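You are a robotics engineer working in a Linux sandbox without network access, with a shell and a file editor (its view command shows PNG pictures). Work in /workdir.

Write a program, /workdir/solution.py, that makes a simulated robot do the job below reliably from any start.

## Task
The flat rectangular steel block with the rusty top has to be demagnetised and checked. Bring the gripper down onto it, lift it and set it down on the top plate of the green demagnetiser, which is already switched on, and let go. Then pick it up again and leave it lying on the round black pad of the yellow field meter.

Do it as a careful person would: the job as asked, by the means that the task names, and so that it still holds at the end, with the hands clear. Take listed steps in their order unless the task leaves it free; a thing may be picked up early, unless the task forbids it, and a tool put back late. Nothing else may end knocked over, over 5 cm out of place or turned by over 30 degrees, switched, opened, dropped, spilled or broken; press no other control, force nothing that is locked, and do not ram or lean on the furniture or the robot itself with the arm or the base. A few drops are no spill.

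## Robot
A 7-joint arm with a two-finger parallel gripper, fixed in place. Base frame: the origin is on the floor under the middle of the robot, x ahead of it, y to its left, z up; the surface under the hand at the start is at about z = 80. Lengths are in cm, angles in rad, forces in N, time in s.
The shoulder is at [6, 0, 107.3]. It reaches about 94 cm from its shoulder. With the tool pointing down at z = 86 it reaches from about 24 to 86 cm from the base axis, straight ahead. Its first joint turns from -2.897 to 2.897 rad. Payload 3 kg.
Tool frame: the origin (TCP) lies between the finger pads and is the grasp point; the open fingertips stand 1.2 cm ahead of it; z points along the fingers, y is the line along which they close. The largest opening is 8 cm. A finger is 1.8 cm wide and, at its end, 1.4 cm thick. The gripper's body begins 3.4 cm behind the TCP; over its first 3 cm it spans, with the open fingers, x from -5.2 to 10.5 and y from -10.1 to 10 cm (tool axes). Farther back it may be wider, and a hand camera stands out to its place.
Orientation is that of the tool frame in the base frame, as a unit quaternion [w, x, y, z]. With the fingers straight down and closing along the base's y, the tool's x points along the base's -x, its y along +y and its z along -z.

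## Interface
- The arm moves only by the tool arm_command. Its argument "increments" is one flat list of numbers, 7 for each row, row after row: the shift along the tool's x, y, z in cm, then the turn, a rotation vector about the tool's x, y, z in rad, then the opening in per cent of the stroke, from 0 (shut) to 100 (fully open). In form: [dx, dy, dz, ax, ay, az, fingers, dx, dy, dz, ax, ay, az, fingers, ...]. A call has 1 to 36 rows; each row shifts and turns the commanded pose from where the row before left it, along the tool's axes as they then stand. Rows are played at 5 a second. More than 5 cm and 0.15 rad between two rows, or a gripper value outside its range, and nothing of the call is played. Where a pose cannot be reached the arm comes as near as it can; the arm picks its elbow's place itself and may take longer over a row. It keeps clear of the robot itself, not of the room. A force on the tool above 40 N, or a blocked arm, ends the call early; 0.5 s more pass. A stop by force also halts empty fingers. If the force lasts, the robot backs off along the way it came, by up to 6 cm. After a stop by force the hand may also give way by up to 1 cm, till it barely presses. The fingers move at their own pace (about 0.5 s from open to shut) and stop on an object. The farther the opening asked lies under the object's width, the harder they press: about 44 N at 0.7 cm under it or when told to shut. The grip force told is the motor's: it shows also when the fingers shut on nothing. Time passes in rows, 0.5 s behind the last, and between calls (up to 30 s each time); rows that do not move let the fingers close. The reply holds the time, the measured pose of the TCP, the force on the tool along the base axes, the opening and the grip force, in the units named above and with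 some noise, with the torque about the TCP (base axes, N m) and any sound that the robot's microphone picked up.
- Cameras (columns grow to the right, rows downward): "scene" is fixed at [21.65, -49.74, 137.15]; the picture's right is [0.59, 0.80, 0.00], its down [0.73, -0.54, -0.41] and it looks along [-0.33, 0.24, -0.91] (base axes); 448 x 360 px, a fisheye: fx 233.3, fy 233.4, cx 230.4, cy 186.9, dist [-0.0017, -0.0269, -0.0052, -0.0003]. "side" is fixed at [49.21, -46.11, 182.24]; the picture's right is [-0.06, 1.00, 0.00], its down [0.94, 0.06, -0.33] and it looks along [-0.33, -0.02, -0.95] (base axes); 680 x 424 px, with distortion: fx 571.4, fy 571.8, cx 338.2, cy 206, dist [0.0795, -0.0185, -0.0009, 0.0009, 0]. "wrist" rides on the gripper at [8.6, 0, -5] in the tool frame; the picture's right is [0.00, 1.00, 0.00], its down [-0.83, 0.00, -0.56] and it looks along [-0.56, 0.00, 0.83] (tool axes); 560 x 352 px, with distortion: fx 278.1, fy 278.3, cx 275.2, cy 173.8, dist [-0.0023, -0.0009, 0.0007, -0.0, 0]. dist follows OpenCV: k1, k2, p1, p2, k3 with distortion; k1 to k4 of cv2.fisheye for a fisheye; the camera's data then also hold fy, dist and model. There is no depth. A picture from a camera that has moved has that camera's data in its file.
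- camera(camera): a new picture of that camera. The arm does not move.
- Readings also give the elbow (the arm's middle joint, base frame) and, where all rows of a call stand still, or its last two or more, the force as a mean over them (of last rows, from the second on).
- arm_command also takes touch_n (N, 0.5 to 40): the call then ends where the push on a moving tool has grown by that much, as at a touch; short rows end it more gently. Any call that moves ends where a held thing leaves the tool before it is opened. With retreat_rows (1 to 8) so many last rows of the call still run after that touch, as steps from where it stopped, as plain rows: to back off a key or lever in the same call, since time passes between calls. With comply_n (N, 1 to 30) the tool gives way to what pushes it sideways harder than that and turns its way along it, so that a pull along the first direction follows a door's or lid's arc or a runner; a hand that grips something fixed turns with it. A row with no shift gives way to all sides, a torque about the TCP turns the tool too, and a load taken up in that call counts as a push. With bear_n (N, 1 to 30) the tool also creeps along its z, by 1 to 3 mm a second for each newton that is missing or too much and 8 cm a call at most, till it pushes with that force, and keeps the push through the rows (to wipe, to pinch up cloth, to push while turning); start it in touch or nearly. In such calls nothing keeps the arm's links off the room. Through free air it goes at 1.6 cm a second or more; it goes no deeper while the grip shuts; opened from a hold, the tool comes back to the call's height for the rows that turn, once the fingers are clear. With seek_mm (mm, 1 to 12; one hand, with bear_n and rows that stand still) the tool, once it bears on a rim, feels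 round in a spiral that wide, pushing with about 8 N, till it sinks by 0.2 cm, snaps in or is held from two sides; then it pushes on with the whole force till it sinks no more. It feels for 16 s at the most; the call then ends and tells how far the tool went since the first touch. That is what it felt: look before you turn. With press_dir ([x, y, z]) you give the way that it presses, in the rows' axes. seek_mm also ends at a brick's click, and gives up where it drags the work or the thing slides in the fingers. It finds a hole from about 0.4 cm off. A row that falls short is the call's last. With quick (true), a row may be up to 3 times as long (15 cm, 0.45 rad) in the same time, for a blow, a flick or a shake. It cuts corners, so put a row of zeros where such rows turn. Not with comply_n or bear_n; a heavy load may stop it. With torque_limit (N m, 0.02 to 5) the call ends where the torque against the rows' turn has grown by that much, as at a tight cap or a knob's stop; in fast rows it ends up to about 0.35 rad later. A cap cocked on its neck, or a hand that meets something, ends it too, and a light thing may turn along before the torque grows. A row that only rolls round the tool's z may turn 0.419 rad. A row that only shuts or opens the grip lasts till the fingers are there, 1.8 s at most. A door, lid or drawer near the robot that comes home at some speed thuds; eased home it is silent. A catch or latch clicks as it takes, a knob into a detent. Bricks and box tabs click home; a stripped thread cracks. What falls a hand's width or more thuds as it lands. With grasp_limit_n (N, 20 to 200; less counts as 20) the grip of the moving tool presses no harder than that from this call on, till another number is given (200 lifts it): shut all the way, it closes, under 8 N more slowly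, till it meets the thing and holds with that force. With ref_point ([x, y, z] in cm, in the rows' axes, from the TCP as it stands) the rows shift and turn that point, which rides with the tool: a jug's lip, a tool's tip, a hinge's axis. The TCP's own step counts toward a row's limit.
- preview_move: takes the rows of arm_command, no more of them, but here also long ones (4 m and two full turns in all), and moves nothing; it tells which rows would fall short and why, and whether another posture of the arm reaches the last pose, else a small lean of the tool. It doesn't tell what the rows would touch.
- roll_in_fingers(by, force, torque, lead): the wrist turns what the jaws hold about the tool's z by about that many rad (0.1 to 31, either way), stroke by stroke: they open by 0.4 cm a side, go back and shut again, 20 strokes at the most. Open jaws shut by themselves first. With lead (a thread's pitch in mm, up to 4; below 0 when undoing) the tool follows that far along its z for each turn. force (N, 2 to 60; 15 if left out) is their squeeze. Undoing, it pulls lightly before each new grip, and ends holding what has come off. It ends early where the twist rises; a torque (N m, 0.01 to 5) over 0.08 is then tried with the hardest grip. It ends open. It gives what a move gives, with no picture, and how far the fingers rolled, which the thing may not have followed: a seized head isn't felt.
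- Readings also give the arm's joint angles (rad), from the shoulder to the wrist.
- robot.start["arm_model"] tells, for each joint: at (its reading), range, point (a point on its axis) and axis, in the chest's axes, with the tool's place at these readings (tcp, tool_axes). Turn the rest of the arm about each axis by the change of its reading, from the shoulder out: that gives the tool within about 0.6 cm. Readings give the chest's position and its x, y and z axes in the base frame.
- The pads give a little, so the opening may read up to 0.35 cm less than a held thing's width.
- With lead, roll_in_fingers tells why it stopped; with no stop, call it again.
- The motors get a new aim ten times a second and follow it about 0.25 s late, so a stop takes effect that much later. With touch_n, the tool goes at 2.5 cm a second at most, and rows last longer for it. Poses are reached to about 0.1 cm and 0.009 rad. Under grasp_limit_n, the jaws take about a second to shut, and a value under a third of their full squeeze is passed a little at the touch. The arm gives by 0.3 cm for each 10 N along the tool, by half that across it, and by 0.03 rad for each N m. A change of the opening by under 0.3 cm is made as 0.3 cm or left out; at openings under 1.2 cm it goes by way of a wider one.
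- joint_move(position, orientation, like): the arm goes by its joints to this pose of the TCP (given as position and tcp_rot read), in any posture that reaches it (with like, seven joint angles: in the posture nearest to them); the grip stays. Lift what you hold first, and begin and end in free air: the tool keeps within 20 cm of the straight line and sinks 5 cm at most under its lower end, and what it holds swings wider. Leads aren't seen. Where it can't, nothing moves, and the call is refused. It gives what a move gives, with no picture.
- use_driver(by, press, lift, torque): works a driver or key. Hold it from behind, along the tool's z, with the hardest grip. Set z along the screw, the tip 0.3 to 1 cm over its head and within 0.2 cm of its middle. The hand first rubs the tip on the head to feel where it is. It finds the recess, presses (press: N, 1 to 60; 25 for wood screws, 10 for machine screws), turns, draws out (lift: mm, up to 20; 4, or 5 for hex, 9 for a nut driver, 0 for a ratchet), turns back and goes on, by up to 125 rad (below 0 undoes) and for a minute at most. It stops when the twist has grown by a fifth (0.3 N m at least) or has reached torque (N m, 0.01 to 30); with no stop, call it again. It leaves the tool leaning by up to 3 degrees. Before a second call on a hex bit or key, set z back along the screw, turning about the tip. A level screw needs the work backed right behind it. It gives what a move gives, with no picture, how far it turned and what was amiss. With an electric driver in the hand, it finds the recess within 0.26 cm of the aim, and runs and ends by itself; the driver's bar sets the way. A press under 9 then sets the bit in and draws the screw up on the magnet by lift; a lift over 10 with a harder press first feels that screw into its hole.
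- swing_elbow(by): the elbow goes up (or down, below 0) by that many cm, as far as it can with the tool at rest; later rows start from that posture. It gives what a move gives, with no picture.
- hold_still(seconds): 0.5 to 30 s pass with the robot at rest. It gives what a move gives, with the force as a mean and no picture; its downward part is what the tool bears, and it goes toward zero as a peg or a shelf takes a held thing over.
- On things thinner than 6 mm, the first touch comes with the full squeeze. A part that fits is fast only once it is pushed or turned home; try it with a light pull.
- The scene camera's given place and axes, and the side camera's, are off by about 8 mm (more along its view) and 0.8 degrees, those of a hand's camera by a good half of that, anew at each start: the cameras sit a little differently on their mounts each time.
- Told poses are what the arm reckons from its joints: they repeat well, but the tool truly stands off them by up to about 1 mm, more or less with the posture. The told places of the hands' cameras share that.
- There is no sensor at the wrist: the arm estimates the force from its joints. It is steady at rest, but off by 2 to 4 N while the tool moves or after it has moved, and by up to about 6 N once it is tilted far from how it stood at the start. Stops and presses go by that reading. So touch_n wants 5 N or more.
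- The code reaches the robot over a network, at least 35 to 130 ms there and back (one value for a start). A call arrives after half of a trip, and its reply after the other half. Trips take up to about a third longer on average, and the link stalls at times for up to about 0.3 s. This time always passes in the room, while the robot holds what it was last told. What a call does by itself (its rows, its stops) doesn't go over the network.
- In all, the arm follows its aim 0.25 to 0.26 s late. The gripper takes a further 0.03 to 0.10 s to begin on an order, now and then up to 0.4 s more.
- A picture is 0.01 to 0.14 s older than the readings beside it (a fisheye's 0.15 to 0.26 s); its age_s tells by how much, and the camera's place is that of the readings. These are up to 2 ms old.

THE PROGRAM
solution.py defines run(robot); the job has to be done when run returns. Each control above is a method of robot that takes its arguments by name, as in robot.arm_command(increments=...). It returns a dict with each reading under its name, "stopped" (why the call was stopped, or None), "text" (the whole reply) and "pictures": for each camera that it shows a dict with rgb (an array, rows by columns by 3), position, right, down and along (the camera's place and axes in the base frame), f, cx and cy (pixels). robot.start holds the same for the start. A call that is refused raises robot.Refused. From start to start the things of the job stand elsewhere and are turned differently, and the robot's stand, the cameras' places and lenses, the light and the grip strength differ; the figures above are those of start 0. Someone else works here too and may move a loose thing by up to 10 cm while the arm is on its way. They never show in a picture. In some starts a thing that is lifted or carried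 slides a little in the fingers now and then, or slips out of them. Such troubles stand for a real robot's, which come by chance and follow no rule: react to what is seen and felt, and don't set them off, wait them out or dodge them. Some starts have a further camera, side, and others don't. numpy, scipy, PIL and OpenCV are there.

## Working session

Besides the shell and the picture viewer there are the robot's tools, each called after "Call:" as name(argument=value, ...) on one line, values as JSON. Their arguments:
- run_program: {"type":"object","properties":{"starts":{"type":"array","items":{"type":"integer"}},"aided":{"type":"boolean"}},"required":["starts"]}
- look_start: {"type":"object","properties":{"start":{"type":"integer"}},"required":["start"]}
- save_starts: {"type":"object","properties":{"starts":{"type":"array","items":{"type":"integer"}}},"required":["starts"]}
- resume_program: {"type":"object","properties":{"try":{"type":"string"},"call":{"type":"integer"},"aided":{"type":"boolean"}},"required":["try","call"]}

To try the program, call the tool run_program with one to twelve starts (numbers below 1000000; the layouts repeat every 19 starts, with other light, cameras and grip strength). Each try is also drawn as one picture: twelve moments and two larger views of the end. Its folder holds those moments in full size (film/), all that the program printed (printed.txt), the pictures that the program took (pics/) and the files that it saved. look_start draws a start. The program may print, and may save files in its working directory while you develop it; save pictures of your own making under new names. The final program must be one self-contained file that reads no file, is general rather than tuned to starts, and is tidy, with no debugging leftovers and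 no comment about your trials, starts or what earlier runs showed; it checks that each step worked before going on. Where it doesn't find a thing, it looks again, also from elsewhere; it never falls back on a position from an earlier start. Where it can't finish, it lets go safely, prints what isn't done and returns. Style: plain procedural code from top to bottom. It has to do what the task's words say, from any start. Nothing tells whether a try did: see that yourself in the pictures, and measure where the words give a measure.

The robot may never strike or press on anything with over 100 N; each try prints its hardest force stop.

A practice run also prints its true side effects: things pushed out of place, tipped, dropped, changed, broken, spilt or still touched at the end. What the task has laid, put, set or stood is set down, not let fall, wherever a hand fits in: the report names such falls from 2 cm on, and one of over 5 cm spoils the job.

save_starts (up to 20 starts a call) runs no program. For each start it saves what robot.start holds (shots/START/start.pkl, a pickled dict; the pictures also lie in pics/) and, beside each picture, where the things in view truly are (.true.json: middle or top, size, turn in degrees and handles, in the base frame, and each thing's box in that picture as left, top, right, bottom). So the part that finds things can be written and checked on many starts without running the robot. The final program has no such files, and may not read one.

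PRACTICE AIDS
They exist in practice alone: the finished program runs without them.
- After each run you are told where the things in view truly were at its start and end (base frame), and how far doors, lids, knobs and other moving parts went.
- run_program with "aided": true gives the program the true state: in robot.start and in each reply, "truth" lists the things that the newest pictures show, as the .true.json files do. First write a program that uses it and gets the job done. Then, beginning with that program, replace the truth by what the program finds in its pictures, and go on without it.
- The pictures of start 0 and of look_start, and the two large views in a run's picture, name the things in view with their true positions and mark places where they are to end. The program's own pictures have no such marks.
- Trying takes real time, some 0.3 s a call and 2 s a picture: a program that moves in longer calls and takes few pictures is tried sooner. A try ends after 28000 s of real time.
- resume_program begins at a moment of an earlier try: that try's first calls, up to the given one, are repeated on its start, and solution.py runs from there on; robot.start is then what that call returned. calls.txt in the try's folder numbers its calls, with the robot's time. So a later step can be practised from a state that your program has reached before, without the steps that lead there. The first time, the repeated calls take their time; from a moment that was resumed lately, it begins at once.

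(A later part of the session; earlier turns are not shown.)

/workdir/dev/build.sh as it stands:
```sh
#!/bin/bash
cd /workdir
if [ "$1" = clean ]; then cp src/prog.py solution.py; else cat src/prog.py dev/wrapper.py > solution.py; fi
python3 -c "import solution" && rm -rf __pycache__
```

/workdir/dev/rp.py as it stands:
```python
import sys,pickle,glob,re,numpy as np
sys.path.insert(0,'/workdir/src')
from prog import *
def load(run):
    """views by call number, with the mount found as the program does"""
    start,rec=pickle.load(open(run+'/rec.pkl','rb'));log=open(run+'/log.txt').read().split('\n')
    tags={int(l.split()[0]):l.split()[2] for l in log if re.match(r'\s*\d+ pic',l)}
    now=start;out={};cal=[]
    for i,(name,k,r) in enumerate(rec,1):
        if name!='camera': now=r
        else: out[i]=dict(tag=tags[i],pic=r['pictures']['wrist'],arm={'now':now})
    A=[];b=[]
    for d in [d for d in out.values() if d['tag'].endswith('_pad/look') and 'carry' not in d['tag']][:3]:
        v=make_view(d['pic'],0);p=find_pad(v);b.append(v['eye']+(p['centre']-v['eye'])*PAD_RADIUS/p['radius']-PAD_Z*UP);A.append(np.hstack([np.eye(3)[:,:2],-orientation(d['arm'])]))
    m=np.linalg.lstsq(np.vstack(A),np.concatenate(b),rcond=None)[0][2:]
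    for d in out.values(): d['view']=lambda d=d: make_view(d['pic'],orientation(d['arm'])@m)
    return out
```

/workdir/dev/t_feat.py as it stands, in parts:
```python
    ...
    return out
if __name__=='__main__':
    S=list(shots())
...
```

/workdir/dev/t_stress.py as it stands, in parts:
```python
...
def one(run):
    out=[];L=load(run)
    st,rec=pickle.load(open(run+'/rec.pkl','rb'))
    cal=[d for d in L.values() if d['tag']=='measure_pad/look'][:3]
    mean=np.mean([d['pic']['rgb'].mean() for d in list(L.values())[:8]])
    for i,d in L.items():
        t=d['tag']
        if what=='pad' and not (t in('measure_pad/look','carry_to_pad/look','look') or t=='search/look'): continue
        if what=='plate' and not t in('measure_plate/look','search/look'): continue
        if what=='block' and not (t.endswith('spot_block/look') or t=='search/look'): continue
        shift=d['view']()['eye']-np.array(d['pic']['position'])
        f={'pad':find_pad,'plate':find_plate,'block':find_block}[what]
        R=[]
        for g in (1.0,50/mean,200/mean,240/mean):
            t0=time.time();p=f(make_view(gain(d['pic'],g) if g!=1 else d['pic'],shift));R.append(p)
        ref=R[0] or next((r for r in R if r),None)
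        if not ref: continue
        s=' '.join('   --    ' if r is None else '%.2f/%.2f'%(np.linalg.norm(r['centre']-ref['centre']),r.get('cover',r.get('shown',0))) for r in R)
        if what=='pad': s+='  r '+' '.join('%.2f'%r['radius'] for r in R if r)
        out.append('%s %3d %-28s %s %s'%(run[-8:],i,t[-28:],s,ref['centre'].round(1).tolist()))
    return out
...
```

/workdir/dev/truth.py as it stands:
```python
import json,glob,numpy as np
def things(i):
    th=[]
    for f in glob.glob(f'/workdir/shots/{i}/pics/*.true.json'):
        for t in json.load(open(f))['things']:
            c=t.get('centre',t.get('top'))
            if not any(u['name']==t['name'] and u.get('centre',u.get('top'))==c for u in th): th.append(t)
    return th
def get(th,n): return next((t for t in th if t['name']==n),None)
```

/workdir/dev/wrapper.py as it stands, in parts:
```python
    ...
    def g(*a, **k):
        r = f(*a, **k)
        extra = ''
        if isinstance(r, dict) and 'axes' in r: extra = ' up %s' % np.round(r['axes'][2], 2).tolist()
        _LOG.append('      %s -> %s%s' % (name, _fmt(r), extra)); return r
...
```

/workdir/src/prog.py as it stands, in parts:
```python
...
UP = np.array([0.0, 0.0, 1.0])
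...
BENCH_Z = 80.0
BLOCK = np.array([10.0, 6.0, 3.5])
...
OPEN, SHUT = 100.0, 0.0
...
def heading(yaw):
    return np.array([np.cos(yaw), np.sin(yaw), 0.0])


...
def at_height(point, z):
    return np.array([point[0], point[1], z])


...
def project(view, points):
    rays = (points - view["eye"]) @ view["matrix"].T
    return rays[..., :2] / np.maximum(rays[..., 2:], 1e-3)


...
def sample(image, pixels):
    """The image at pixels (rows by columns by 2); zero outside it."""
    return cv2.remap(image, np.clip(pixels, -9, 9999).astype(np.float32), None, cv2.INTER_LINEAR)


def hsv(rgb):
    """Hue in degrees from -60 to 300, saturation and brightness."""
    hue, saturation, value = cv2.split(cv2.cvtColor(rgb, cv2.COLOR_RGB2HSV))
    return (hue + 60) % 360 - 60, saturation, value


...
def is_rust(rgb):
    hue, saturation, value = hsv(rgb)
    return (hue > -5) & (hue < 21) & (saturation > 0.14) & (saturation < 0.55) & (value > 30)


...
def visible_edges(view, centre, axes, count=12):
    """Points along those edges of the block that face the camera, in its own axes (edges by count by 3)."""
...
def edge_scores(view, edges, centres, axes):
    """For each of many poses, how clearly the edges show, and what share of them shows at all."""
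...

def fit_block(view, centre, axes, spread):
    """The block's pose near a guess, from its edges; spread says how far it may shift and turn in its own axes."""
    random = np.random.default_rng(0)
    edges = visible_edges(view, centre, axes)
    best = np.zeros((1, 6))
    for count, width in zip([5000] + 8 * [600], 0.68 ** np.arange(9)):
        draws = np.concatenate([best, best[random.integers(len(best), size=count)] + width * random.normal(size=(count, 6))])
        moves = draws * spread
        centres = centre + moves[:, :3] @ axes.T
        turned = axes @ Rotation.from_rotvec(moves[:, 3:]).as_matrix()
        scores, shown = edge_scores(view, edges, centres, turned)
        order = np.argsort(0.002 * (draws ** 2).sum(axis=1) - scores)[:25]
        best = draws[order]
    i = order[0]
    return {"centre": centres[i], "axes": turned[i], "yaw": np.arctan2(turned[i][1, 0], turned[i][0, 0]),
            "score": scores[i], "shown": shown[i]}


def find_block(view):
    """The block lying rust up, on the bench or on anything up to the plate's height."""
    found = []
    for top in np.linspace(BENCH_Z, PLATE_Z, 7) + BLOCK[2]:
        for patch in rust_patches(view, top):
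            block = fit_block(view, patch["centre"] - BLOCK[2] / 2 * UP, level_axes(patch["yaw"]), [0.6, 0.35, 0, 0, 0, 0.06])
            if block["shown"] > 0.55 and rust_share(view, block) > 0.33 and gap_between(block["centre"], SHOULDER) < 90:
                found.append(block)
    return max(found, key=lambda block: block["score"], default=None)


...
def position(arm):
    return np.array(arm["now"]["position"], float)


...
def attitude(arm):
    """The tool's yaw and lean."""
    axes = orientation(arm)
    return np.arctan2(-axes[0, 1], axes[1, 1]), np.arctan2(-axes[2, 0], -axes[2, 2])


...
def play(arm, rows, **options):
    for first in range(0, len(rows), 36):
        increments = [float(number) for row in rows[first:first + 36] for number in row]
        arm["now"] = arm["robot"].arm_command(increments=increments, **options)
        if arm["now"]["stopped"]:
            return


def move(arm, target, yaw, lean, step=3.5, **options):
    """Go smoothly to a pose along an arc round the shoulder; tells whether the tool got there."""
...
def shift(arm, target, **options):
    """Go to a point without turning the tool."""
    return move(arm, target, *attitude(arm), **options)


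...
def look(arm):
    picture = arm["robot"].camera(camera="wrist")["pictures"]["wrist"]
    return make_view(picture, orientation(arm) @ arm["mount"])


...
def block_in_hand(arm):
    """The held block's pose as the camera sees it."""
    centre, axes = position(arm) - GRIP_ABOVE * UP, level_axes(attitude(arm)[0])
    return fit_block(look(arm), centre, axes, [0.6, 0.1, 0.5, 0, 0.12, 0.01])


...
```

```bash
cd /workdir; dev/build.sh; python3 - <<'E'
import pickle,glob,cv2,numpy as np
ims=[]
for r in sorted(glob.glob('runs/011_*')):
    st,rec=pickle.load(open(r+'/rec.pkl','rb'))
    P=[(i+1,x[2]) for i,x in enumerate(rec) if x[0]=='camera'][-5:]
    t=[b for i,p in P for b in (p.get('truth') or []) if b['name']=='flat steel block']
    print(r[-3:],P[0][0],t and {k:t[-1][k] for k in('centre','yaw','tilt','foot_top_z','size')})
    im=cv2.resize(np.ascontiguousarray(P[0][1]['pictures']['wrist']['rgb'][...,::-1]),(480,302));cv2.putText(im,r[-3:],(5,20),0,0.7,(0,255,0),2);ims.append(im)
cv2.imwrite('dev/a.png',np.vstack([np.hstack(ims[i:i+4]) for i in range(0,12,4)]))
E
```

```text
122 38 {'centre': [70.8, -9.7, 81.7], 'yaw': -10.0, 'tilt': 0, 'foot_top_z': [80.0, 83.5], 'size': [10.0, 6.0, 3.5]}
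125 38 {'centre': [72.5, 0.2, 81.7], 'yaw': 31.0, 'tilt': 0, 'foot_top_z': [80.0, 83.5], 'size': [10.0, 6.0, 3.5]}
128 38 {'centre': [64.5, -3.5, 81.7], 'yaw': 5.0, 'tilt': 180, 'foot_top_z': [80.0, 83.5], 'size': [10.0, 6.0, 3.5]}
129 42 {'centre': [69.1, -5.9, 83.0], 'yaw': -175.0, 'tilt': 90, 'foot_top_z': [80.0, 86.0], 'size': [10.0, 6.0, 3.5]}
130 38 {'centre': [59.4, -12.4, 81.7], 'yaw': -111.0, 'tilt': 180, 'foot_top_z': [80.0, 83.5], 'size': [10.0, 6.0, 3.5]}
132 47 {'centre': [63.6, 0.1, 81.7], 'yaw': 172.0, 'tilt': 180, 'foot_top_z': [80.0, 83.5], 'size': [10.0, 6.0, 3.5]}
133 40 {'centre': [-1.9, -68.8, 85.3], 'yaw': 89.0, 'tilt': 3, 'foot_top_z': [83.3, 87.4], 'size': [10.0, 6.0, 3.5]}
134 42 {'centre': [67.5, -2.0, 85.0], 'yaw': 0.0, 'tilt': 90, 'foot_top_z': [80.0, 90.0], 'size': [10.0, 6.0, 3.5]}
135 38 []
138 42 {'centre': [64.9, -3.2, 85.0], 'yaw': -167.0, 'tilt': 90, 'foot_top_z': [80.0, 90.0], 'size': [10.0, 6.0, 3.5]}
139 40 []
141 40 {'centre': [76.6, -8.1, 85.0], 'yaw': -112.0, 'tilt': 90, 'foot_top_z': [80.0, 90.0], 'size': [10.0, 6.0, 3.5]}
```

View /workdir/dev/a.png

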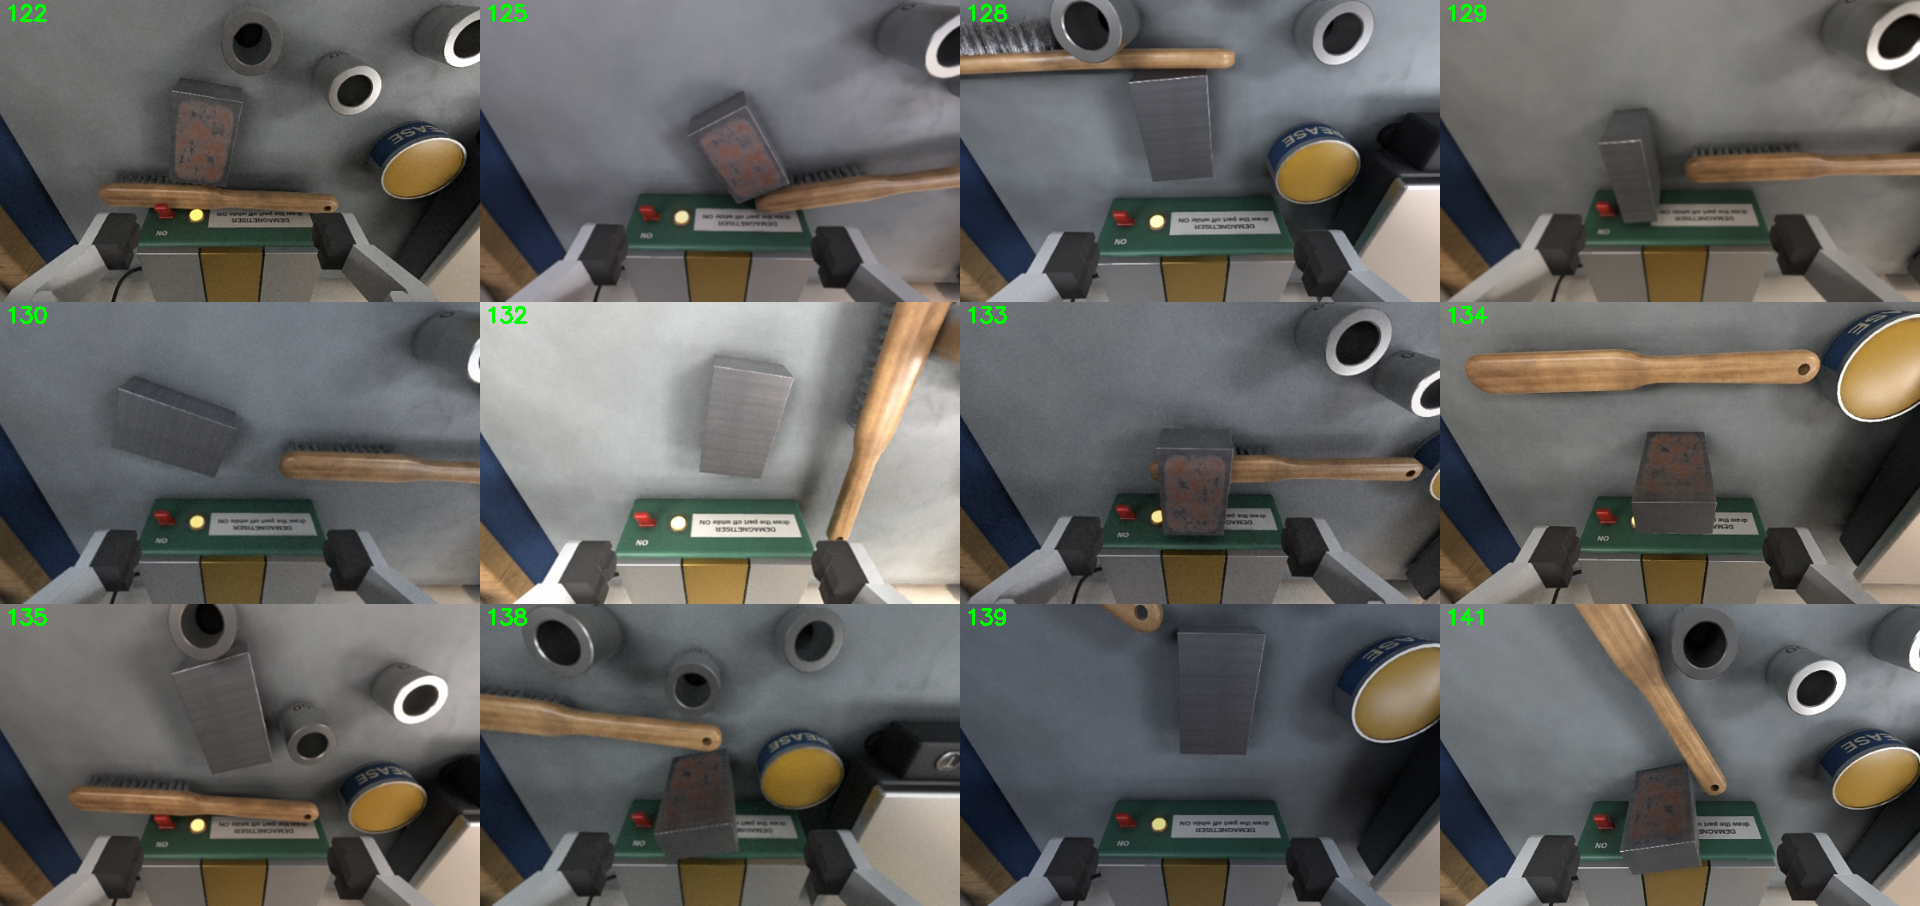

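```bash
cd /workdir; python3 - <<'E'
import pickle,glob,numpy as np,sys
st=pickle.load(open('shots/0/start.pkl','rb'))
m=st['arm_model']
print(m if len(str(m))<2500 else str(m)[:2500])
sys.path.insert(0,'dev')
from truth import things
for i in range(19):
    T={t['name']:t for t in things(i)};b=np.array(T['flat steel block']['centre']);p=np.array(T['field meter pad']['top']);pl=T['demagnetiser plate']
    a=np.radians(pl['yaw']+90);R=np.array([[np.cos(a),np.sin(a)],[-np.sin(a),np.cos(a)]])
    print(i,b[:2],'r %.0f'%np.hypot(b[0]-6,b[1]),'pad',p[:2],'rel',(R@(b-p)[:2]).round(0),'yaw',round(np.degrees(a)))
E
python3 - <<'E'
import cv2,numpy as np
a=cv2.imread('/workdir/start0/pics/000_side.png');b=cv2.imread('/workdir/runs/010_start31/film.png');print(a.shape,b.shape)
E
ls runs/010_start31/film | head -20
```

```text
{'at': [-1.5776, -0.02426, -0.02356, 1.98008, -0.00052, 1.18455, -1.60099], 'range': [[-2.86234, 2.86234], [-1.72788, 1.72788], [-2.86234, 2.86234], [0.10472, 3.03687], [-2.86234, 2.86234], [-0.57596, 3.12414], [-3.64774, 2.07694]], 'point': [[6.0, 0.0, 0.0], [6.0, 0.0, 0.0], [6.01, 0.77, 31.59], [5.75, -7.48, 31.79], [4.58, -46.15, 25.02], [4.58, -46.15, 25.02], [4.31, -54.96, 14.33]], 'axis': [[0.0, 0.0, 1.0], [1.0, -0.0069, 0.0], [0.0002, 0.0243, 0.9997], [0.9995, -0.0305, 0.0006], [-0.028, -0.9264, -0.3755], [0.9995, -0.0303, 0.0], [0.0, -0.0013, -1.0]], 'slides': [False, False, False, False, False, False, False], 'tcp': [4.31, -54.97, 4.33], 'tool_axes': [[-1.0, 0.0001, 0.0], [0.0001, 1.0, -0.0013], [0.0, -0.0013, -1.0]]}
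0 [ 38.6 -44.5] r 55 pad [  6.8 -45. ] rel [-1. 32.] yaw 270
1 [34.1 32.8] r 43 pad [34.7 -5. ] rel [-1. 38.] yaw 0
2 [53.6 18.4] r 51 pad [ 44. -10.] rel [10. 28.] yaw 0
3 [48.8 50.7] r 66 pad [50.  8.] rel [-1. 43.] yaw 0
4 [49.5  7.9] r 44 pad [ 50.  -18.1] rel [-0. 26.] yaw 0
5 [28.6 32.6] r 40 pad [ 40.  -12.8] rel [-11.  45.] yaw 0
6 [38.9 15. ] r 36 pad [36.6 -5. ] rel [ 2. 20.] yaw 0
7 [39.2 14.2] r 36 pad [ 43.2 -10. ] rel [-4. 24.] yaw 0
8 [51.1 33. ] r 56 pad [50.  -6.9] rel [ 1. 40.] yaw 0
9 [36.9 38.3] r 49 pad [45.  -3.5] rel [-8. 42.] yaw 0
10 [46.6 51.6] r 66 pad [45.  12.1] rel [ 2. 40.] yaw 0
11 [43.1 27.2] r 46 pad [50.  11.1] rel [-7. 16.] yaw 0
12 [41.1 32.5] r 48 pad [41.5  0. ] rel [-0. 32.] yaw 0
13 [27.5 43.6] r 49 pad [47.3 23.4] rel [ 0. 28.] yaw 45
14 [39.3 40.5] r 52 pad [45.  -9.5] rel [-6. 50.] yaw 0
15 [29.3 53.7] r 59 pad [45.  10.4] rel [-16.  43.] yaw 0
16 [33.6 52.5] r 59 pad [40.   8.4] rel [-6. 44.] yaw 0
17 [43.  55.5] r 67 pad [50.   9.9] rel [-7. 46.] yaw 0
18 [32.8 51.8] r 58 pad [45.  13.3] rel [-12.  38.] yaw 0
(424, 680, 3) (1000, 1280, 3)
00_0s.png
01_8s.png
02_21s.png
03_27s.png
04_34s.png
05_43s.png
06_56s.png
07_61s.png
08_66s.png
09_73s.png
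10_83s.png
11_83s.png
```

```bash
cd /workdir; grep -n "grip/move\|set_fingers" runs/010_start31/log.txt runs/010_start134/log.txt runs/010_start135/log.txt runs/010_start137/log.txt runs/010_start138/log.txt runs/010_start139/log.txt runs/010_start141/log.txt runs/010_start132/log.txt | grep "pick_up/grip" | awk -F: '{print $1,$3}' | cut -c1-140 | awk '{k=$1; c[k]++; if(c[k]<=2) print}'
cat > dev/x_pivot.py <<'E'


def tell(arm, tag):
    r = arm["robot"].camera(camera="wrist")
    b = [t for t in r["truth"] if t["name"] == "flat steel block"]
    print(tag, position(arm), arm["now"]["finger_gap"], arm["now"]["finger_force"], arm["now"]["force"], (arm["now"]["stopped"] or "")[:40], b and (b[0]["centre"], b[0]["tilt"], b[0]["foot_top_z"]))

def run(robot):
    arm = {"robot": robot, "now": robot.start, "fingers": OPEN, "mount": np.zeros(3), "taken_from": None}
    yaw, _ = attitude(arm)
    c = position(arm); u = heading(yaw)
    move(arm, c + OFF * u, yaw, 0.0, step=1)
    arm["fingers"] = SHUT
    play(arm, [[0] * 6 + [SHUT]] * 8, **LIMIT)
    tell(arm, "gripped")
    foot = at_height(c - 5 * u, 80)
    p = position(arm) - foot; R = np.hypot(p @ u, p[2]); a0 = np.arctan2(p[2], p @ u)
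    for a in (0.4, 0.8, 1.2):
        shift(arm, foot + R * (np.cos(a0 + a) * u + np.sin(a0 + a) * UP), step=1.0)
        tell(arm, a)
    shift(arm, position(arm) + 4 * UP, step=1.0)
    tell(arm, "up")
    arm["now"] = robot.hold_still(seconds=3)
    tell(arm, "still")
E
(cat src/prog.py; echo 'OFF=3.4; LIMIT={}'; cat dev/x_pivot.py) > solution.py
```

```text
runs/010_start31/log.txt  19 t34 pick_up/grip/move [41.28, 32.53, 82.07] F[-0.0, -1.0, 1.0] gap 8.01/0  
runs/010_start31/log.txt  20 t35 pick_up/grip/set_fingers [41.25, 32.52, 82.06] F[-3.0, 2.0, 2.0] gap 6.00/35  
runs/010_start134/log.txt  21 t38 pick_up/grip/move [34.11, 32.78, 81.97] F[1.0, 2.0, 2.0] gap 8.00/0  
runs/010_start134/log.txt  22 t40 pick_up/grip/set_fingers [34.1, 32.78, 81.96] F[3.0, 2.0, 1.0] gap 6.02/30  
runs/010_start135/log.txt  17 t30 pick_up/grip/move [53.68, 18.32, 82.0] F[-0.0, 0.0, 1.0] gap 8.01/0  
runs/010_start135/log.txt  18 t31 pick_up/grip/set_fingers [53.69, 18.32, 82.03] F[-1.0, -0.0, 2.0] gap 5.99/31  
runs/010_start137/log.txt  26 t44 pick_up/grip/move [58.78, 9.48, 82.08] F[2.0, 0.0, 2.0] gap 8.00/0  
runs/010_start137/log.txt  27 t45 pick_up/grip/set_fingers [58.79, 9.45, 82.08] F[4.0, 1.0, 1.0] gap 6.01/28  
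runs/010_start138/log.txt  21 t40 pick_up/grip/move [28.62, 32.61, 82.02] F[-0.0, 1.0, 2.0] gap 8.00/0  
runs/010_start138/log.txt  22 t41 pick_up/grip/set_fingers [28.63, 32.59, 82.03] F[0.0, 1.0, 2.0] gap 6.00/20  
runs/010_start139/log.txt  19 t33 pick_up/grip/move [38.83, 14.85, 82.09] F[-0.0, 1.0, -0.0] gap 8.01/0  
runs/010_start139/log.txt  20 t35 pick_up/grip/set_fingers [38.86, 14.87, 82.1] F[-1.0, 1.0, 6.0] gap 6.00/34  
runs/010_start141/log.txt  19 t34 pick_up/grip/move [51.11, 33.09, 82.03] F[1.0, 1.0, -1.0] gap 7.99/0  
runs/010_start141/log.txt  20 t36 pick_up/grip/set_fingers [51.14, 33.07, 82.02] F[-1.0, -4.0, -0.0] gap 6.01/36  
runs/010_start132/log.txt  21 t39 pick_up/grip/move [32.87, 51.85, 82.07] F[1.0, 0.0, -1.0] gap 8.01/0  
runs/010_start132/log.txt  22 t40 pick_up/grip/set_fingers [32.88, 51.82, 82.06] F[2.0, -4.0, 1.0] gap 6.01/38  
```

Call:
resume_program(try="010_start141", call=19, aided=true)

```text
start 141: the program ran to its end; ended at 50 s after 13 calls; force stops 0; side effects: flat block is still touched; picture: runs/012_start141/film.png
truly, at the start (base frame, cm): flat steel block middle [51.1, 33.0, 81.7], turned 2.0 degrees; demagnetiser plate top [87.5, -7.0, 88.5], turned -90.0 degrees; field meter pad top [50.0, -6.9, 84.2], turned -90.0 degrees; field meter on key middle [43.9, -10.7, 84.1], slid to -0.0 (shut 0.0, open 0.2); field meter middle [49.0, -6.9, 82.1], turned -90.0 degrees; steel bush middle [61.5, -5.4, 83.0], turned -84.0 degrees; steel bush middle [65.0, 2.6, 82.5], turned -92.0 degrees; steel bush middle [61.5, 10.6, 82.0], turned -100.0 degrees; wire brush middle [74.0, -6.9, 82.0], turned -88.0 degrees; demagnetiser switch middle [78.9, -14.4, 84.4], turned to 22.0 degrees (shut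 -22.0, open 22.0); height gauge middle [59.0, -47.0, 104.7], turned -90.0 degrees
truly, at the end (base frame, cm): flat steel block middle [45.0, 33.0, 89.4], turned 2.0 degrees; demagnetiser plate top [87.5, -7.0, 88.5], turned -90.0 degrees; field meter pad top [50.0, -6.9, 84.2], turned -90.0 degrees; flanged stub middle [61.5, 42.1, 82.2], turned -90.0 degrees; tare key middle [70.3, 23.9, 85.0], slid to -0.0 (shut 0.0, open 0.2); steel bush middle [61.5, 10.6, 82.0], turned -100.0 degrees; grease tin middle [74.0, 12.6, 81.7], turned -90.0 degrees; steel bush middle [65.0, 2.6, 82.5], turned -92.0 degrees; parts scale middle [83.3, 31.1, 83.4], turned -90.0 degrees; field meter middle [49.0, -6.9, 82.1], turned -90.0 degrees; steel bush middle [61.5, -5.4, 83.0], turned -84.0 degrees
truly, parts that move: field meter on key slides from 0 (shut) to 2 (open) mm: -0 at the start, -0 to -0 on the way, -0 at the end; demagnetiser switch turns from -22 (shut) to 22 (open) degrees: 22 at the start, 22 to 22 on the way, 22 at the end; tare key slides from 0 (shut) to 2 (open) mm: -0 at the start, -0 to -0 on the way, -0 at the end
gripped [54.54 33.09 82.01] 6.01 36.2 [2.3, -0.2, -0.5]  ([51.1, 33.0, 81.8], 0, [80.0, 83.5])
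0.4 [53.11 33.24 84.77] 6.01 35.5 [-0.4, 0.3, -15.4]  ([49.8, 33.2, 83.2], 18, [80.0, 86.5])
0.8 [50.58 33.04 87.83] 6.01 35.6 [0.9, 1.7, -16.0]  ([48.3, 33.0, 84.7], 43, [80.0, 89.4])
1.2 [47.33 33.01 88.62] 6.01 36.1 [1.1, 0.3, -17.4]  ([45.0, 33.0, 85.5], 44, [80.7, 90.2])
up [47.25 33.03 92.59] 6.01 35.9 [0.1, 0.0, -17.3]  ([45.0, 33.0, 89.4], 44, [84.7, 94.2])
still [47.26 33.03 92.59] 6.01 35.8 [0.2, -0.3, -17.5]  ([45.0, 33.0, 89.4], 44, [84.7, 94.2])
```

Call:
resume_program(try="010_start138", call=21, aided=true)

```text
start 138: the program ran to its end; ended at 57 s after 13 calls; force stops 0; side effects: flat steel block was let fall 4 cm into its place; picture: runs/013_start138/film.png
truly, at the start (base frame, cm): flat steel block middle [28.6, 32.6, 81.7], turned -109.0 degrees; demagnetiser plate top [77.5, -2.0, 88.5], turned -90.0 degrees; field meter pad top [40.0, -12.8, 84.2], turned -90.0 degrees; flanged stub middle [51.5, 36.2, 82.2], turned -90.0 degrees; tare key middle [60.3, 18.0, 85.0], slid to -0.0 (shut 0.0, open 0.2)
truly, at the end (base frame, cm): flat steel block middle [30.6, 34.0, 81.7], turned -112.0 degrees; demagnetiser plate top [77.5, -2.0, 88.5], turned -90.0 degrees; field meter pad top [40.0, -12.8, 84.2], turned -90.0 degrees; flanged stub middle [51.5, 36.2, 82.2], turned -90.0 degrees; tare key middle [60.3, 18.0, 85.0], slid to -0.0 (shut 0.0, open 0.2); steel bush middle [51.5, 4.7, 82.0], turned -100.0 degrees; steel bush middle [55.0, -3.3, 82.5], turned -92.0 degrees; grease tin middle [64.0, 6.7, 81.7], turned -90.0 degrees; field meter middle [39.0, -12.8, 82.1], turned -90.0 degrees
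truly, parts that move: tare key slides from 0 (shut) to 2 (open) mm: -0 at the start, -0 to -0 on the way, -0 at the end; field meter on key slides from 0 (shut) to 2 (open) mm: -0 at the start, -0 to -0 on the way, -0 at the end; demagnetiser switch turns from -22 (shut) to 22 (open) degrees: 22 at the start, 22 to 22 on the way, 22 at the end; gauge zero button slides from 0 (shut) to 4 (open) mm: -0 at the start, -0 to -0 on the way, -0 at the end; gauge probe slides from 0 (shut) to 105 (open) mm: 0 at the start, 0 to 0 on the way, 0 at the end; gauge on button slides from 0 (shut) to 4 (open) mm: -0 at the start, -0 to -0 on the way, -0 at the end; spray bottle trigger turns from 0 (shut) to 20 (open) degrees: -0 at the start, -0 to -0 on the way, -0 at the end
gripped [29.7  35.83 82.02] 6.0 19.9 [-0.3, -1.4, 0.6]  ([28.6, 32.6, 81.7], 0, [80.0, 83.5])
0.4 [29.31 34.41 84.78] 6.0 19.4 [-0.5, 0.1, -11.3]  ([28.2, 31.4, 83.1], 17, [80.0, 86.3])
0.8 [28.48 32.07 87.43] 6.0 19.7 [0.4, -0.6, -10.0]  ([27.7, 29.8, 84.4], 36, [80.0, 88.7])
1.2 [27.41 28.97 88.64] 6.0 19.6 [1.8, 0.6, -8.7]  ([26.8, 27.5, 84.9], 48, [80.0, 89.8])
up [27.4  28.9  92.92] 6.0 19.7 [-0.9, -1.0, -15.5]  ([27.3, 28.7, 88.2], 66, [82.9, 93.5])
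still [27.41 28.98 92.94] 0.0 15.4 [0.1, -0.4, -0.1]  ([30.6, 34.0, 81.7], 0, [80.0, 83.5])
```

```bash
cd /workdir; dev/build.sh; export OMP_NUM_THREADS=1 OPENBLAS_NUM_THREADS=1; cat > dev/t_tumble.py <<'E'
import sys;sys.path.insert(0,'/workdir/dev')
from rp import *
import time
from multiprocessing import Pool
def half_height(axes): return np.abs(axes[2]) @ BLOCK / 2
def cands(view, near):
    blurred = {**view, "slopes": [2 * cv2.GaussianBlur(slope, (0, 0), 2) for slope in view["slopes"]]}
    span = np.arange(-15, 15, 0.6)
    grid = at_height(near, BENCH_Z) + np.array([[x, y, 0] for x in span for y in span])
    guesses = []
    for pitch, roll in [(0, np.pi / 2)] + [(pitch, 0) for pitch in np.arange(-4, 6) * np.pi / 10]:
        for yaw in np.arange(24) * np.pi / 24:
            axes = Rotation.from_euler("ZYX", [yaw, pitch, roll]).as_matrix()
            centres = grid + half_height(axes) * UP
            scores, _ = edge_scores(blurred, visible_edges(view, centres.mean(axis=0), axes), centres, axes[None])
            guesses.append((scores.max(), centres[scores.argmax()], axes))
    guesses.sort(key=lambda g: -g[0])
    out=[]
    for k,(s,c,a) in enumerate(guesses[:30]):
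        b=fit_block(view, c, a, [0.5, 0.5, 0.5, 0.08, 0.12, 0.08]);b['rank']=k;out.append(b)
    return out
def one(run):
    L=load(run);st,rec=pickle.load(open(run+'/rec.pkl','rb'));out=[]
    for i in list(L)[-5:]:
        v=L[i]['view']();t0=time.time();C=cands(v,position(L[i]['arm']))
        out.append((run,i,C,time.time()-t0))
    return out
if __name__=='__main__':
    with Pool(2) as P: R=sum(P.map(one,sorted(glob.glob('/workdir/runs/011_*')),1),[])
    pickle.dump(R,open('/workdir/dev/tumble.pkl','wb'))
    for run,i,C,t in R:
        b=max(C,key=lambda b:b['score']);o=[c for c in C if np.linalg.norm(c['centre']-b['centre'])>3];o=max(o,key=lambda b:b['score']) if o else None
        print(run[-3:],i,'%.0fs'%t,b['centre'].round(1),np.abs(b['axes'][2]).round(2),'rank',b['rank'],'%.2f/%.2f'%(b['score'],b['shown']),o and '  other %.2f/%.2f'%(o['score'],o['shown']))
E
time python3 dev/t_tumble.py
```

```text
122 38 14s [79.4 -6.3 83.9] [0.61 0.03 0.79] rank 1 0.77/0.85   other 0.74/0.93
122 40 14s [82.8 -1.1 85. ] [0.78 0.02 0.63] rank 5 0.73/0.91   other 0.67/0.91
122 42 13s [72.6  8.3 84.5] [0.8  0.03 0.6 ] rank 11 0.77/1.00   other 0.75/0.92
122 44 10s [81.3 -9.7 84.7] [0.73 0.15 0.67] rank 1 0.66/0.90   other 0.61/0.76
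122 46 10s [ 74.9 -13.3  86.3] [0.61 0.09 0.78] rank 13 0.75/1.00   other 0.68/0.86
125 38 15s [79.6 -1.4 85.3] [0.67 0.01 0.74] rank 27 0.75/0.92   other 0.67/0.93
125 40 14s [90.7  5.2 84.8] [0.65 0.17 0.74] rank 1 0.66/0.94   other 0.65/0.94
125 42 12s [72.5  0.2 81.9] [0.01 0.01 1.  ] rank 17 0.81/1.00   other 0.68/1.00
125 44 10s [72.9  0.1 82.4] [0.2  0.22 0.95] rank 4 0.68/1.00   other 0.64/0.95
125 46 10s [72.2  0.2 82. ] [0.01 0.   1.  ] rank 8 0.66/0.93   other 0.61/0.97
128 38 10s [64.2 -3.4 82.2] [0.03 0.01 1.  ] rank 9 0.75/1.00   other 0.73/0.89
128 40 10s [76.1 -1.4 84. ] [0.82 0.03 0.57] rank 2 0.72/0.85   other 0.71/0.84
128 42 10s [67.2  8.6 85.1] [0.59 0.01 0.8 ] rank 21 0.79/1.00   other 0.68/0.92
128 44 10s [64.5 -3.6 81.6] [0.07 0.08 0.99] rank 22 0.69/1.00   other 0.68/0.85
128 46 10s [66.3  9.4 85.2] [0.51 0.06 0.86] rank 8 0.74/1.00   other 0.73/0.89
129 42 10s [74.6  2.8 84. ] [0.61 0.08 0.79] rank 2 0.74/0.93   other 0.71/0.93
129 44 10s [85.4  5.3 84.8] [0.66 0.22 0.72] rank 27 0.67/1.00   other 0.62/0.76
129 46 10s [70.7 -0.7 84.6] [0.76 0.17 0.63] rank 12 0.64/0.85   other 0.60/0.81
129 48 10s [69.1 -6.  83.2] [0.   1.   0.05] rank 1 0.67/1.00   other 0.66/0.89
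129 50 10s [69.8  2.  84.7] [0.81 0.07 0.58] rank 2 0.72/0.89   other 0.62/0.92
130 38 10s [69.3 -6.3 85.4] [0.66 0.01 0.75] rank 24 0.75/0.92   other 0.72/0.92
130 40 11s [80.5  0.1 84.7] [0.62 0.11 0.77] rank 2 0.68/1.00   other 0.66/0.85
130 42 11s [ 71.4 -13.8  84.8] [0.65 0.02 0.76] rank 1 0.68/1.00   other 0.66/0.82
130 44 11s [70.  -9.6 85.2] [0.68 0.11 0.72] rank 10 0.66/0.95   other 0.64/0.80
130 46 10s [64.9 -5.7 84.8] [0.77 0.   0.63] rank 0 0.71/0.89   other 0.70/0.96
132 47 10s [74.5 -1.4 85.2] [0.67 0.02 0.74] rank 16 0.77/0.92   other 0.72/0.93
132 49 11s [75.9 -1.9 84.3] [0.82 0.   0.57] rank 1 0.72/0.89   other 0.70/0.93
132 51 11s [77.4 -1.2 83.8] [0.65 0.12 0.75] rank 8 0.69/0.82   other 0.67/0.89
132 53 11s [73.   3.1 86. ] [0.81 0.02 0.58] rank 26 0.68/0.86   other 0.65/0.95
132 55 11s [70.8  2.  85.4] [0.6  0.08 0.8 ] rank 22 0.73/0.92   other 0.72/0.89
133 40 13s [ -1.9 -71.6  84.9] [0.86 0.05 0.5 ] rank 8 0.73/1.00   other 0.73/1.00
133 42 17s [  5.  -86.6  84.2] [0.69 0.04 0.72] rank 26 0.76/1.00   other 0.71/0.91
133 44 15s [ -1.2 -70.   83.9] [0.57 0.2  0.8 ] rank 29 0.74/1.00   other 0.66/1.00
133 46 14s [ -2.7 -69.8  83.7] [0.28 0.15 0.95] rank 1 0.74/1.00   other 0.70/1.00
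133 48 14s [  3.9 -70.2  85.9] [0.63 0.05 0.77] rank 29 0.73/0.98   other 0.66/0.93
134 42 12s [67.3 -2.  85.2] [1.   0.   0.02] rank 7 0.76/1.00   other 0.66/0.89
134 44 14s [67.9 -2.  84.9] [1.   0.   0.07] rank 0 0.77/1.00   other 0.74/1.00
134 46 13s [58.4 12.2 85.6] [0.55 0.17 0.81] rank 26 0.75/0.92   other 0.70/0.95
134 48 14s [70.9 -3.5 85.2] [0.77 0.22 0.6 ] rank 10 0.74/1.00   other 0.72/0.79
134 50 15s [67.2 -2.  85.3] [1.   0.02 0.03] rank 11 0.76/1.00   other 0.62/0.87
135 38 13s [69.7 -3.5 84. ] [0.56 0.16 0.81] rank 5 0.71/0.90   other 0.69/0.87
135 40 15s [ 71.6 -13.2  84. ] [0.7  0.15 0.7 ] rank 20 0.74/1.00   other 0.67/0.89
135 42 13s [67.   8.3 83.6] [0.63 0.03 0.78] rank 10 0.75/1.00   other 0.71/1.00
135 44 14s [57.8 -7.8 82.3] [0.28 0.24 0.93] rank 11 0.70/0.90   other 0.69/0.85
135 46 13s [ 65.1 -12.3  86.1] [0.79 0.04 0.61] rank 2 0.75/1.00   other 0.71/0.89
138 42 12s [71.6  3.9 83.5] [0.66 0.1  0.75] rank 12 0.76/1.00   other 0.69/0.96
138 44 15s [64.9 -3.2 85.1] [1.   0.01 0.01] rank 24 0.77/1.00   other 0.70/1.00
138 46 13s [64.9 -3.2 85.1] [1.   0.01 0.01] rank 14 0.75/1.00   other 0.72/1.00
138 48 13s [52.5 -9.  82. ] [0.05 1.   0.06] rank 9 0.68/1.00   other 0.68/0.90
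138 50 14s [65.3  8.5 85.2] [0.8  0.09 0.59] rank 7 0.71/1.00   other 0.70/1.00
139 40 12s [74.5 -1.4 85.1] [0.66 0.02 0.75] rank 16 0.77/0.92   other 0.72/0.89
139 42 12s [77.3 -1.4 85.6] [0.75 0.13 0.65] rank 11 0.69/0.82   other 0.66/0.79
139 44 11s [61.1 12.3 84.3] [0.67 0.01 0.74] rank 18 0.78/1.00   other 0.68/0.96
139 46 11s [74.9 -0.6 85.5] [0.78 0.09 0.62] rank 10 0.71/0.86   other 0.69/0.93
139 48 12s [71.5 -1.  84.8] [0.61 0.01 0.79] rank 19 0.77/0.92   other 0.71/1.00
141 40 12s [80.5 -2.1 83.1] [0.58 0.01 0.81] rank 19 0.83/1.00   other 0.74/1.00
141 42 12s [76.5 -8.1 85.2] [1.   0.01 0.  ] rank 4 0.81/1.00   other 0.66/0.79
141 44 12s [72.1  7.6 85.3] [0.9  0.01 0.43] rank 19 0.67/0.93   other 0.66/0.88
141 46 12s [76.5 -8.1 85.1] [1.   0.01 0.  ] rank 1 0.71/1.00   other 0.71/0.85
141 48 11s [75.7 -2.5 84.2] [0.76 0.02 0.65] rank 26 0.77/1.00   other 0.62/0.88
real	6m6.972s
user	11m48.346s
sys	0m17.093s
```

```bash
cd /workdir; export OMP_NUM_THREADS=1 OPENBLAS_NUM_THREADS=1; python3 - <<'E'
s=open('src/prog.py').read()
s=s.replace('''def fit_block(view, centre, axes, spread):''','''def fit_block(views, centre, axes, spread):''')
s=s.replace('''    edges = visible_edges(view, centre, axes)
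    best''','''    edges = [visible_edges(view, centre, axes) for view in views]
    best''')
s=s.replace('''scores, shown = edge_scores(view, edges, centres, turned)''','''scores, shown = np.mean([edge_scores(*seen, centres, turned) for seen in zip(views, edges)], axis=0)''')
s=s.replace('fit_block(view, patch','fit_block([view], patch').replace('fit_block(look(arm), centre','fit_block([look(arm)], centre')
open('src/prog.py','w').write(s)
E
cat > dev/t_tumble.py <<'E'
import sys;sys.path.insert(0,'/workdir/dev')
from rp import *
import time
from multiprocessing import Pool
def half_height(axes): return np.abs(axes[2]) @ BLOCK / 2
INSIDE=np.array([[x,y,z] for x in(-4,-2,0,2,4) for y in(-2.2,0,2.2) for z in(-1,1)])
def steel(view):
    hue,sat,val=hsv(view['rgb'])
    return ((sat<0.25)|is_rust(view['rgb'])).astype(np.float32)
def cands(views, near):
    blurred = [{**view, "slopes": [2 * cv2.GaussianBlur(slope, (0, 0), 2) for slope in view["slopes"]]} for view in views]
    masks=[steel(v) for v in views]
    span = np.arange(-15, 15, 0.6)
    grid = at_height(near, BENCH_Z) + np.array([[x, y, 0] for x in span for y in span])
    guesses = []
    for pitch, roll in [(0, np.pi / 2)] + [(pitch, 0) for pitch in np.arange(-4, 6) * np.pi / 10]:
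        for yaw in np.arange(24) * np.pi / 24:
            axes = Rotation.from_euler("ZYX", [yaw, pitch, roll]).as_matrix()
            centres = grid + half_height(axes) * UP
            ok=np.mean([sample(m,project(v,centres[:,None]+INSIDE@axes.T)).mean(axis=1) for v,m in zip(views,masks)],axis=0)
            centres=centres[ok>0.85]
            if not len(centres): continue
            scores = np.mean([edge_scores(b, visible_edges(b, centres.mean(axis=0), axes,6), centres, axes[None])[0] for b in blurred],axis=0)
            guesses.append((scores.max(), centres[scores.argmax()], axes))
    guesses.sort(key=lambda g: -g[0])
    out=[]
    for k,(s,c,a) in enumerate(guesses[:20]):
        b=fit_block(views, c, a, [0.5, 0.5, 0.5, 0.08, 0.12, 0.08]);b['rank']=k;b['coarse']=s
        b['steel']=np.mean([sample(m,project(v,(b['centre']+INSIDE@b['axes'].T)[None])).mean() for v,m in zip(views,masks)]);out.append(b)
    return out
def one(run):
    L=load(run);I=list(L)[-5:]
    t0=time.time();C=cands([L[I[k]]['view']() for k in (0,2,3)],position(L[I[2]]['arm']))
    return run,C,time.time()-t0
if __name__=='__main__':
    with Pool(2) as P: R=P.map(one,sorted(glob.glob('/workdir/runs/011_*')),1)
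    pickle.dump(R,open('/workdir/dev/tumble.pkl','wb'))
    for run,C,t in R:
        b=max(C,key=lambda b:b['score']);o=[c for c in C if np.linalg.norm(c['centre']-b['centre'])>3];o=max(o,key=lambda b:b['score']) if o else None
        print(run[-3:],'%.0fs'%t,b['centre'].round(1),np.abs(b['axes'][2]).round(2),'rank',b['rank'],'%.2f/%.2f/%.2f'%(b['score'],b['shown'],b['steel']),o and '  other %.2f/%.2f/%.2f %s'%(o['score'],o['shown'],o['steel'],o['centre'].round(0)))
E
time python3 dev/t_tumble.py
```

```text
122 19s [70.9 -9.5 81.6] [0.01 0.02 1.  ] rank 14 0.59/0.85/1.00   other 0.46/0.69/0.90 [ 71. -10.  85.]
125 15s [72.5  0.2 81.9] [0.02 0.01 1.  ] rank 4 0.68/0.93/1.00   other 0.43/0.53/0.91 [73. -1. 86.]
128 11s [64.5 -3.5 81.8] [0.02 0.04 1.  ] rank 17 0.69/0.92/1.00   other 0.39/0.49/0.92 [62. -6. 83.]
129 12s [69.  -6.  83.2] [0.02 1.   0.03] rank 8 0.60/0.89/1.00   other 0.46/0.66/0.84 [74. -4. 85.]
130 13s [ 59.4 -12.4  81.8] [0.   0.04 1.  ] rank 0 0.49/0.73/0.95   other 0.48/0.72/0.46 [68. -7. 86.]
132 13s [63.6  0.  81.9] [0.01 0.   1.  ] rank 14 0.65/0.97/0.98   other 0.49/0.63/0.47 [74.  0. 85.]
133 12s [ -1.8 -75.8  85. ] [0.69 0.07 0.72] rank 10 0.54/0.75/0.56   other 0.53/0.78/0.97 [ -2. -70.  84.]
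134 13s [67.5 -2.  85.1] [1.   0.01 0.01] rank 0 0.69/0.93/1.00   other 0.45/0.60/0.94 [71. -1. 85.]
135 12s [57.6 -7.5 81.9] [0.   0.03 1.  ] rank 3 0.67/0.92/1.00   other 0.40/0.65/0.97 [64.  1. 82.]
138 12s [64.9 -3.2 85. ] [1.   0.01 0.01] rank 0 0.66/0.91/1.00   other 0.41/0.55/0.97 [69. -2. 85.]
139 14s [60.8 -0.3 81.8] [0.01 0.01 1.  ] rank 2 0.63/0.90/0.94   other 0.43/0.56/0.97 [67. -1. 85.]
141 13s [76.5 -8.1 85. ] [1. 0. 0.] rank 3 0.72/0.98/1.00   other 0.43/0.61/0.94 [ 77. -10.  82.]
real	1m26.091s
user	2m39.961s
sys	0m6.016s
```

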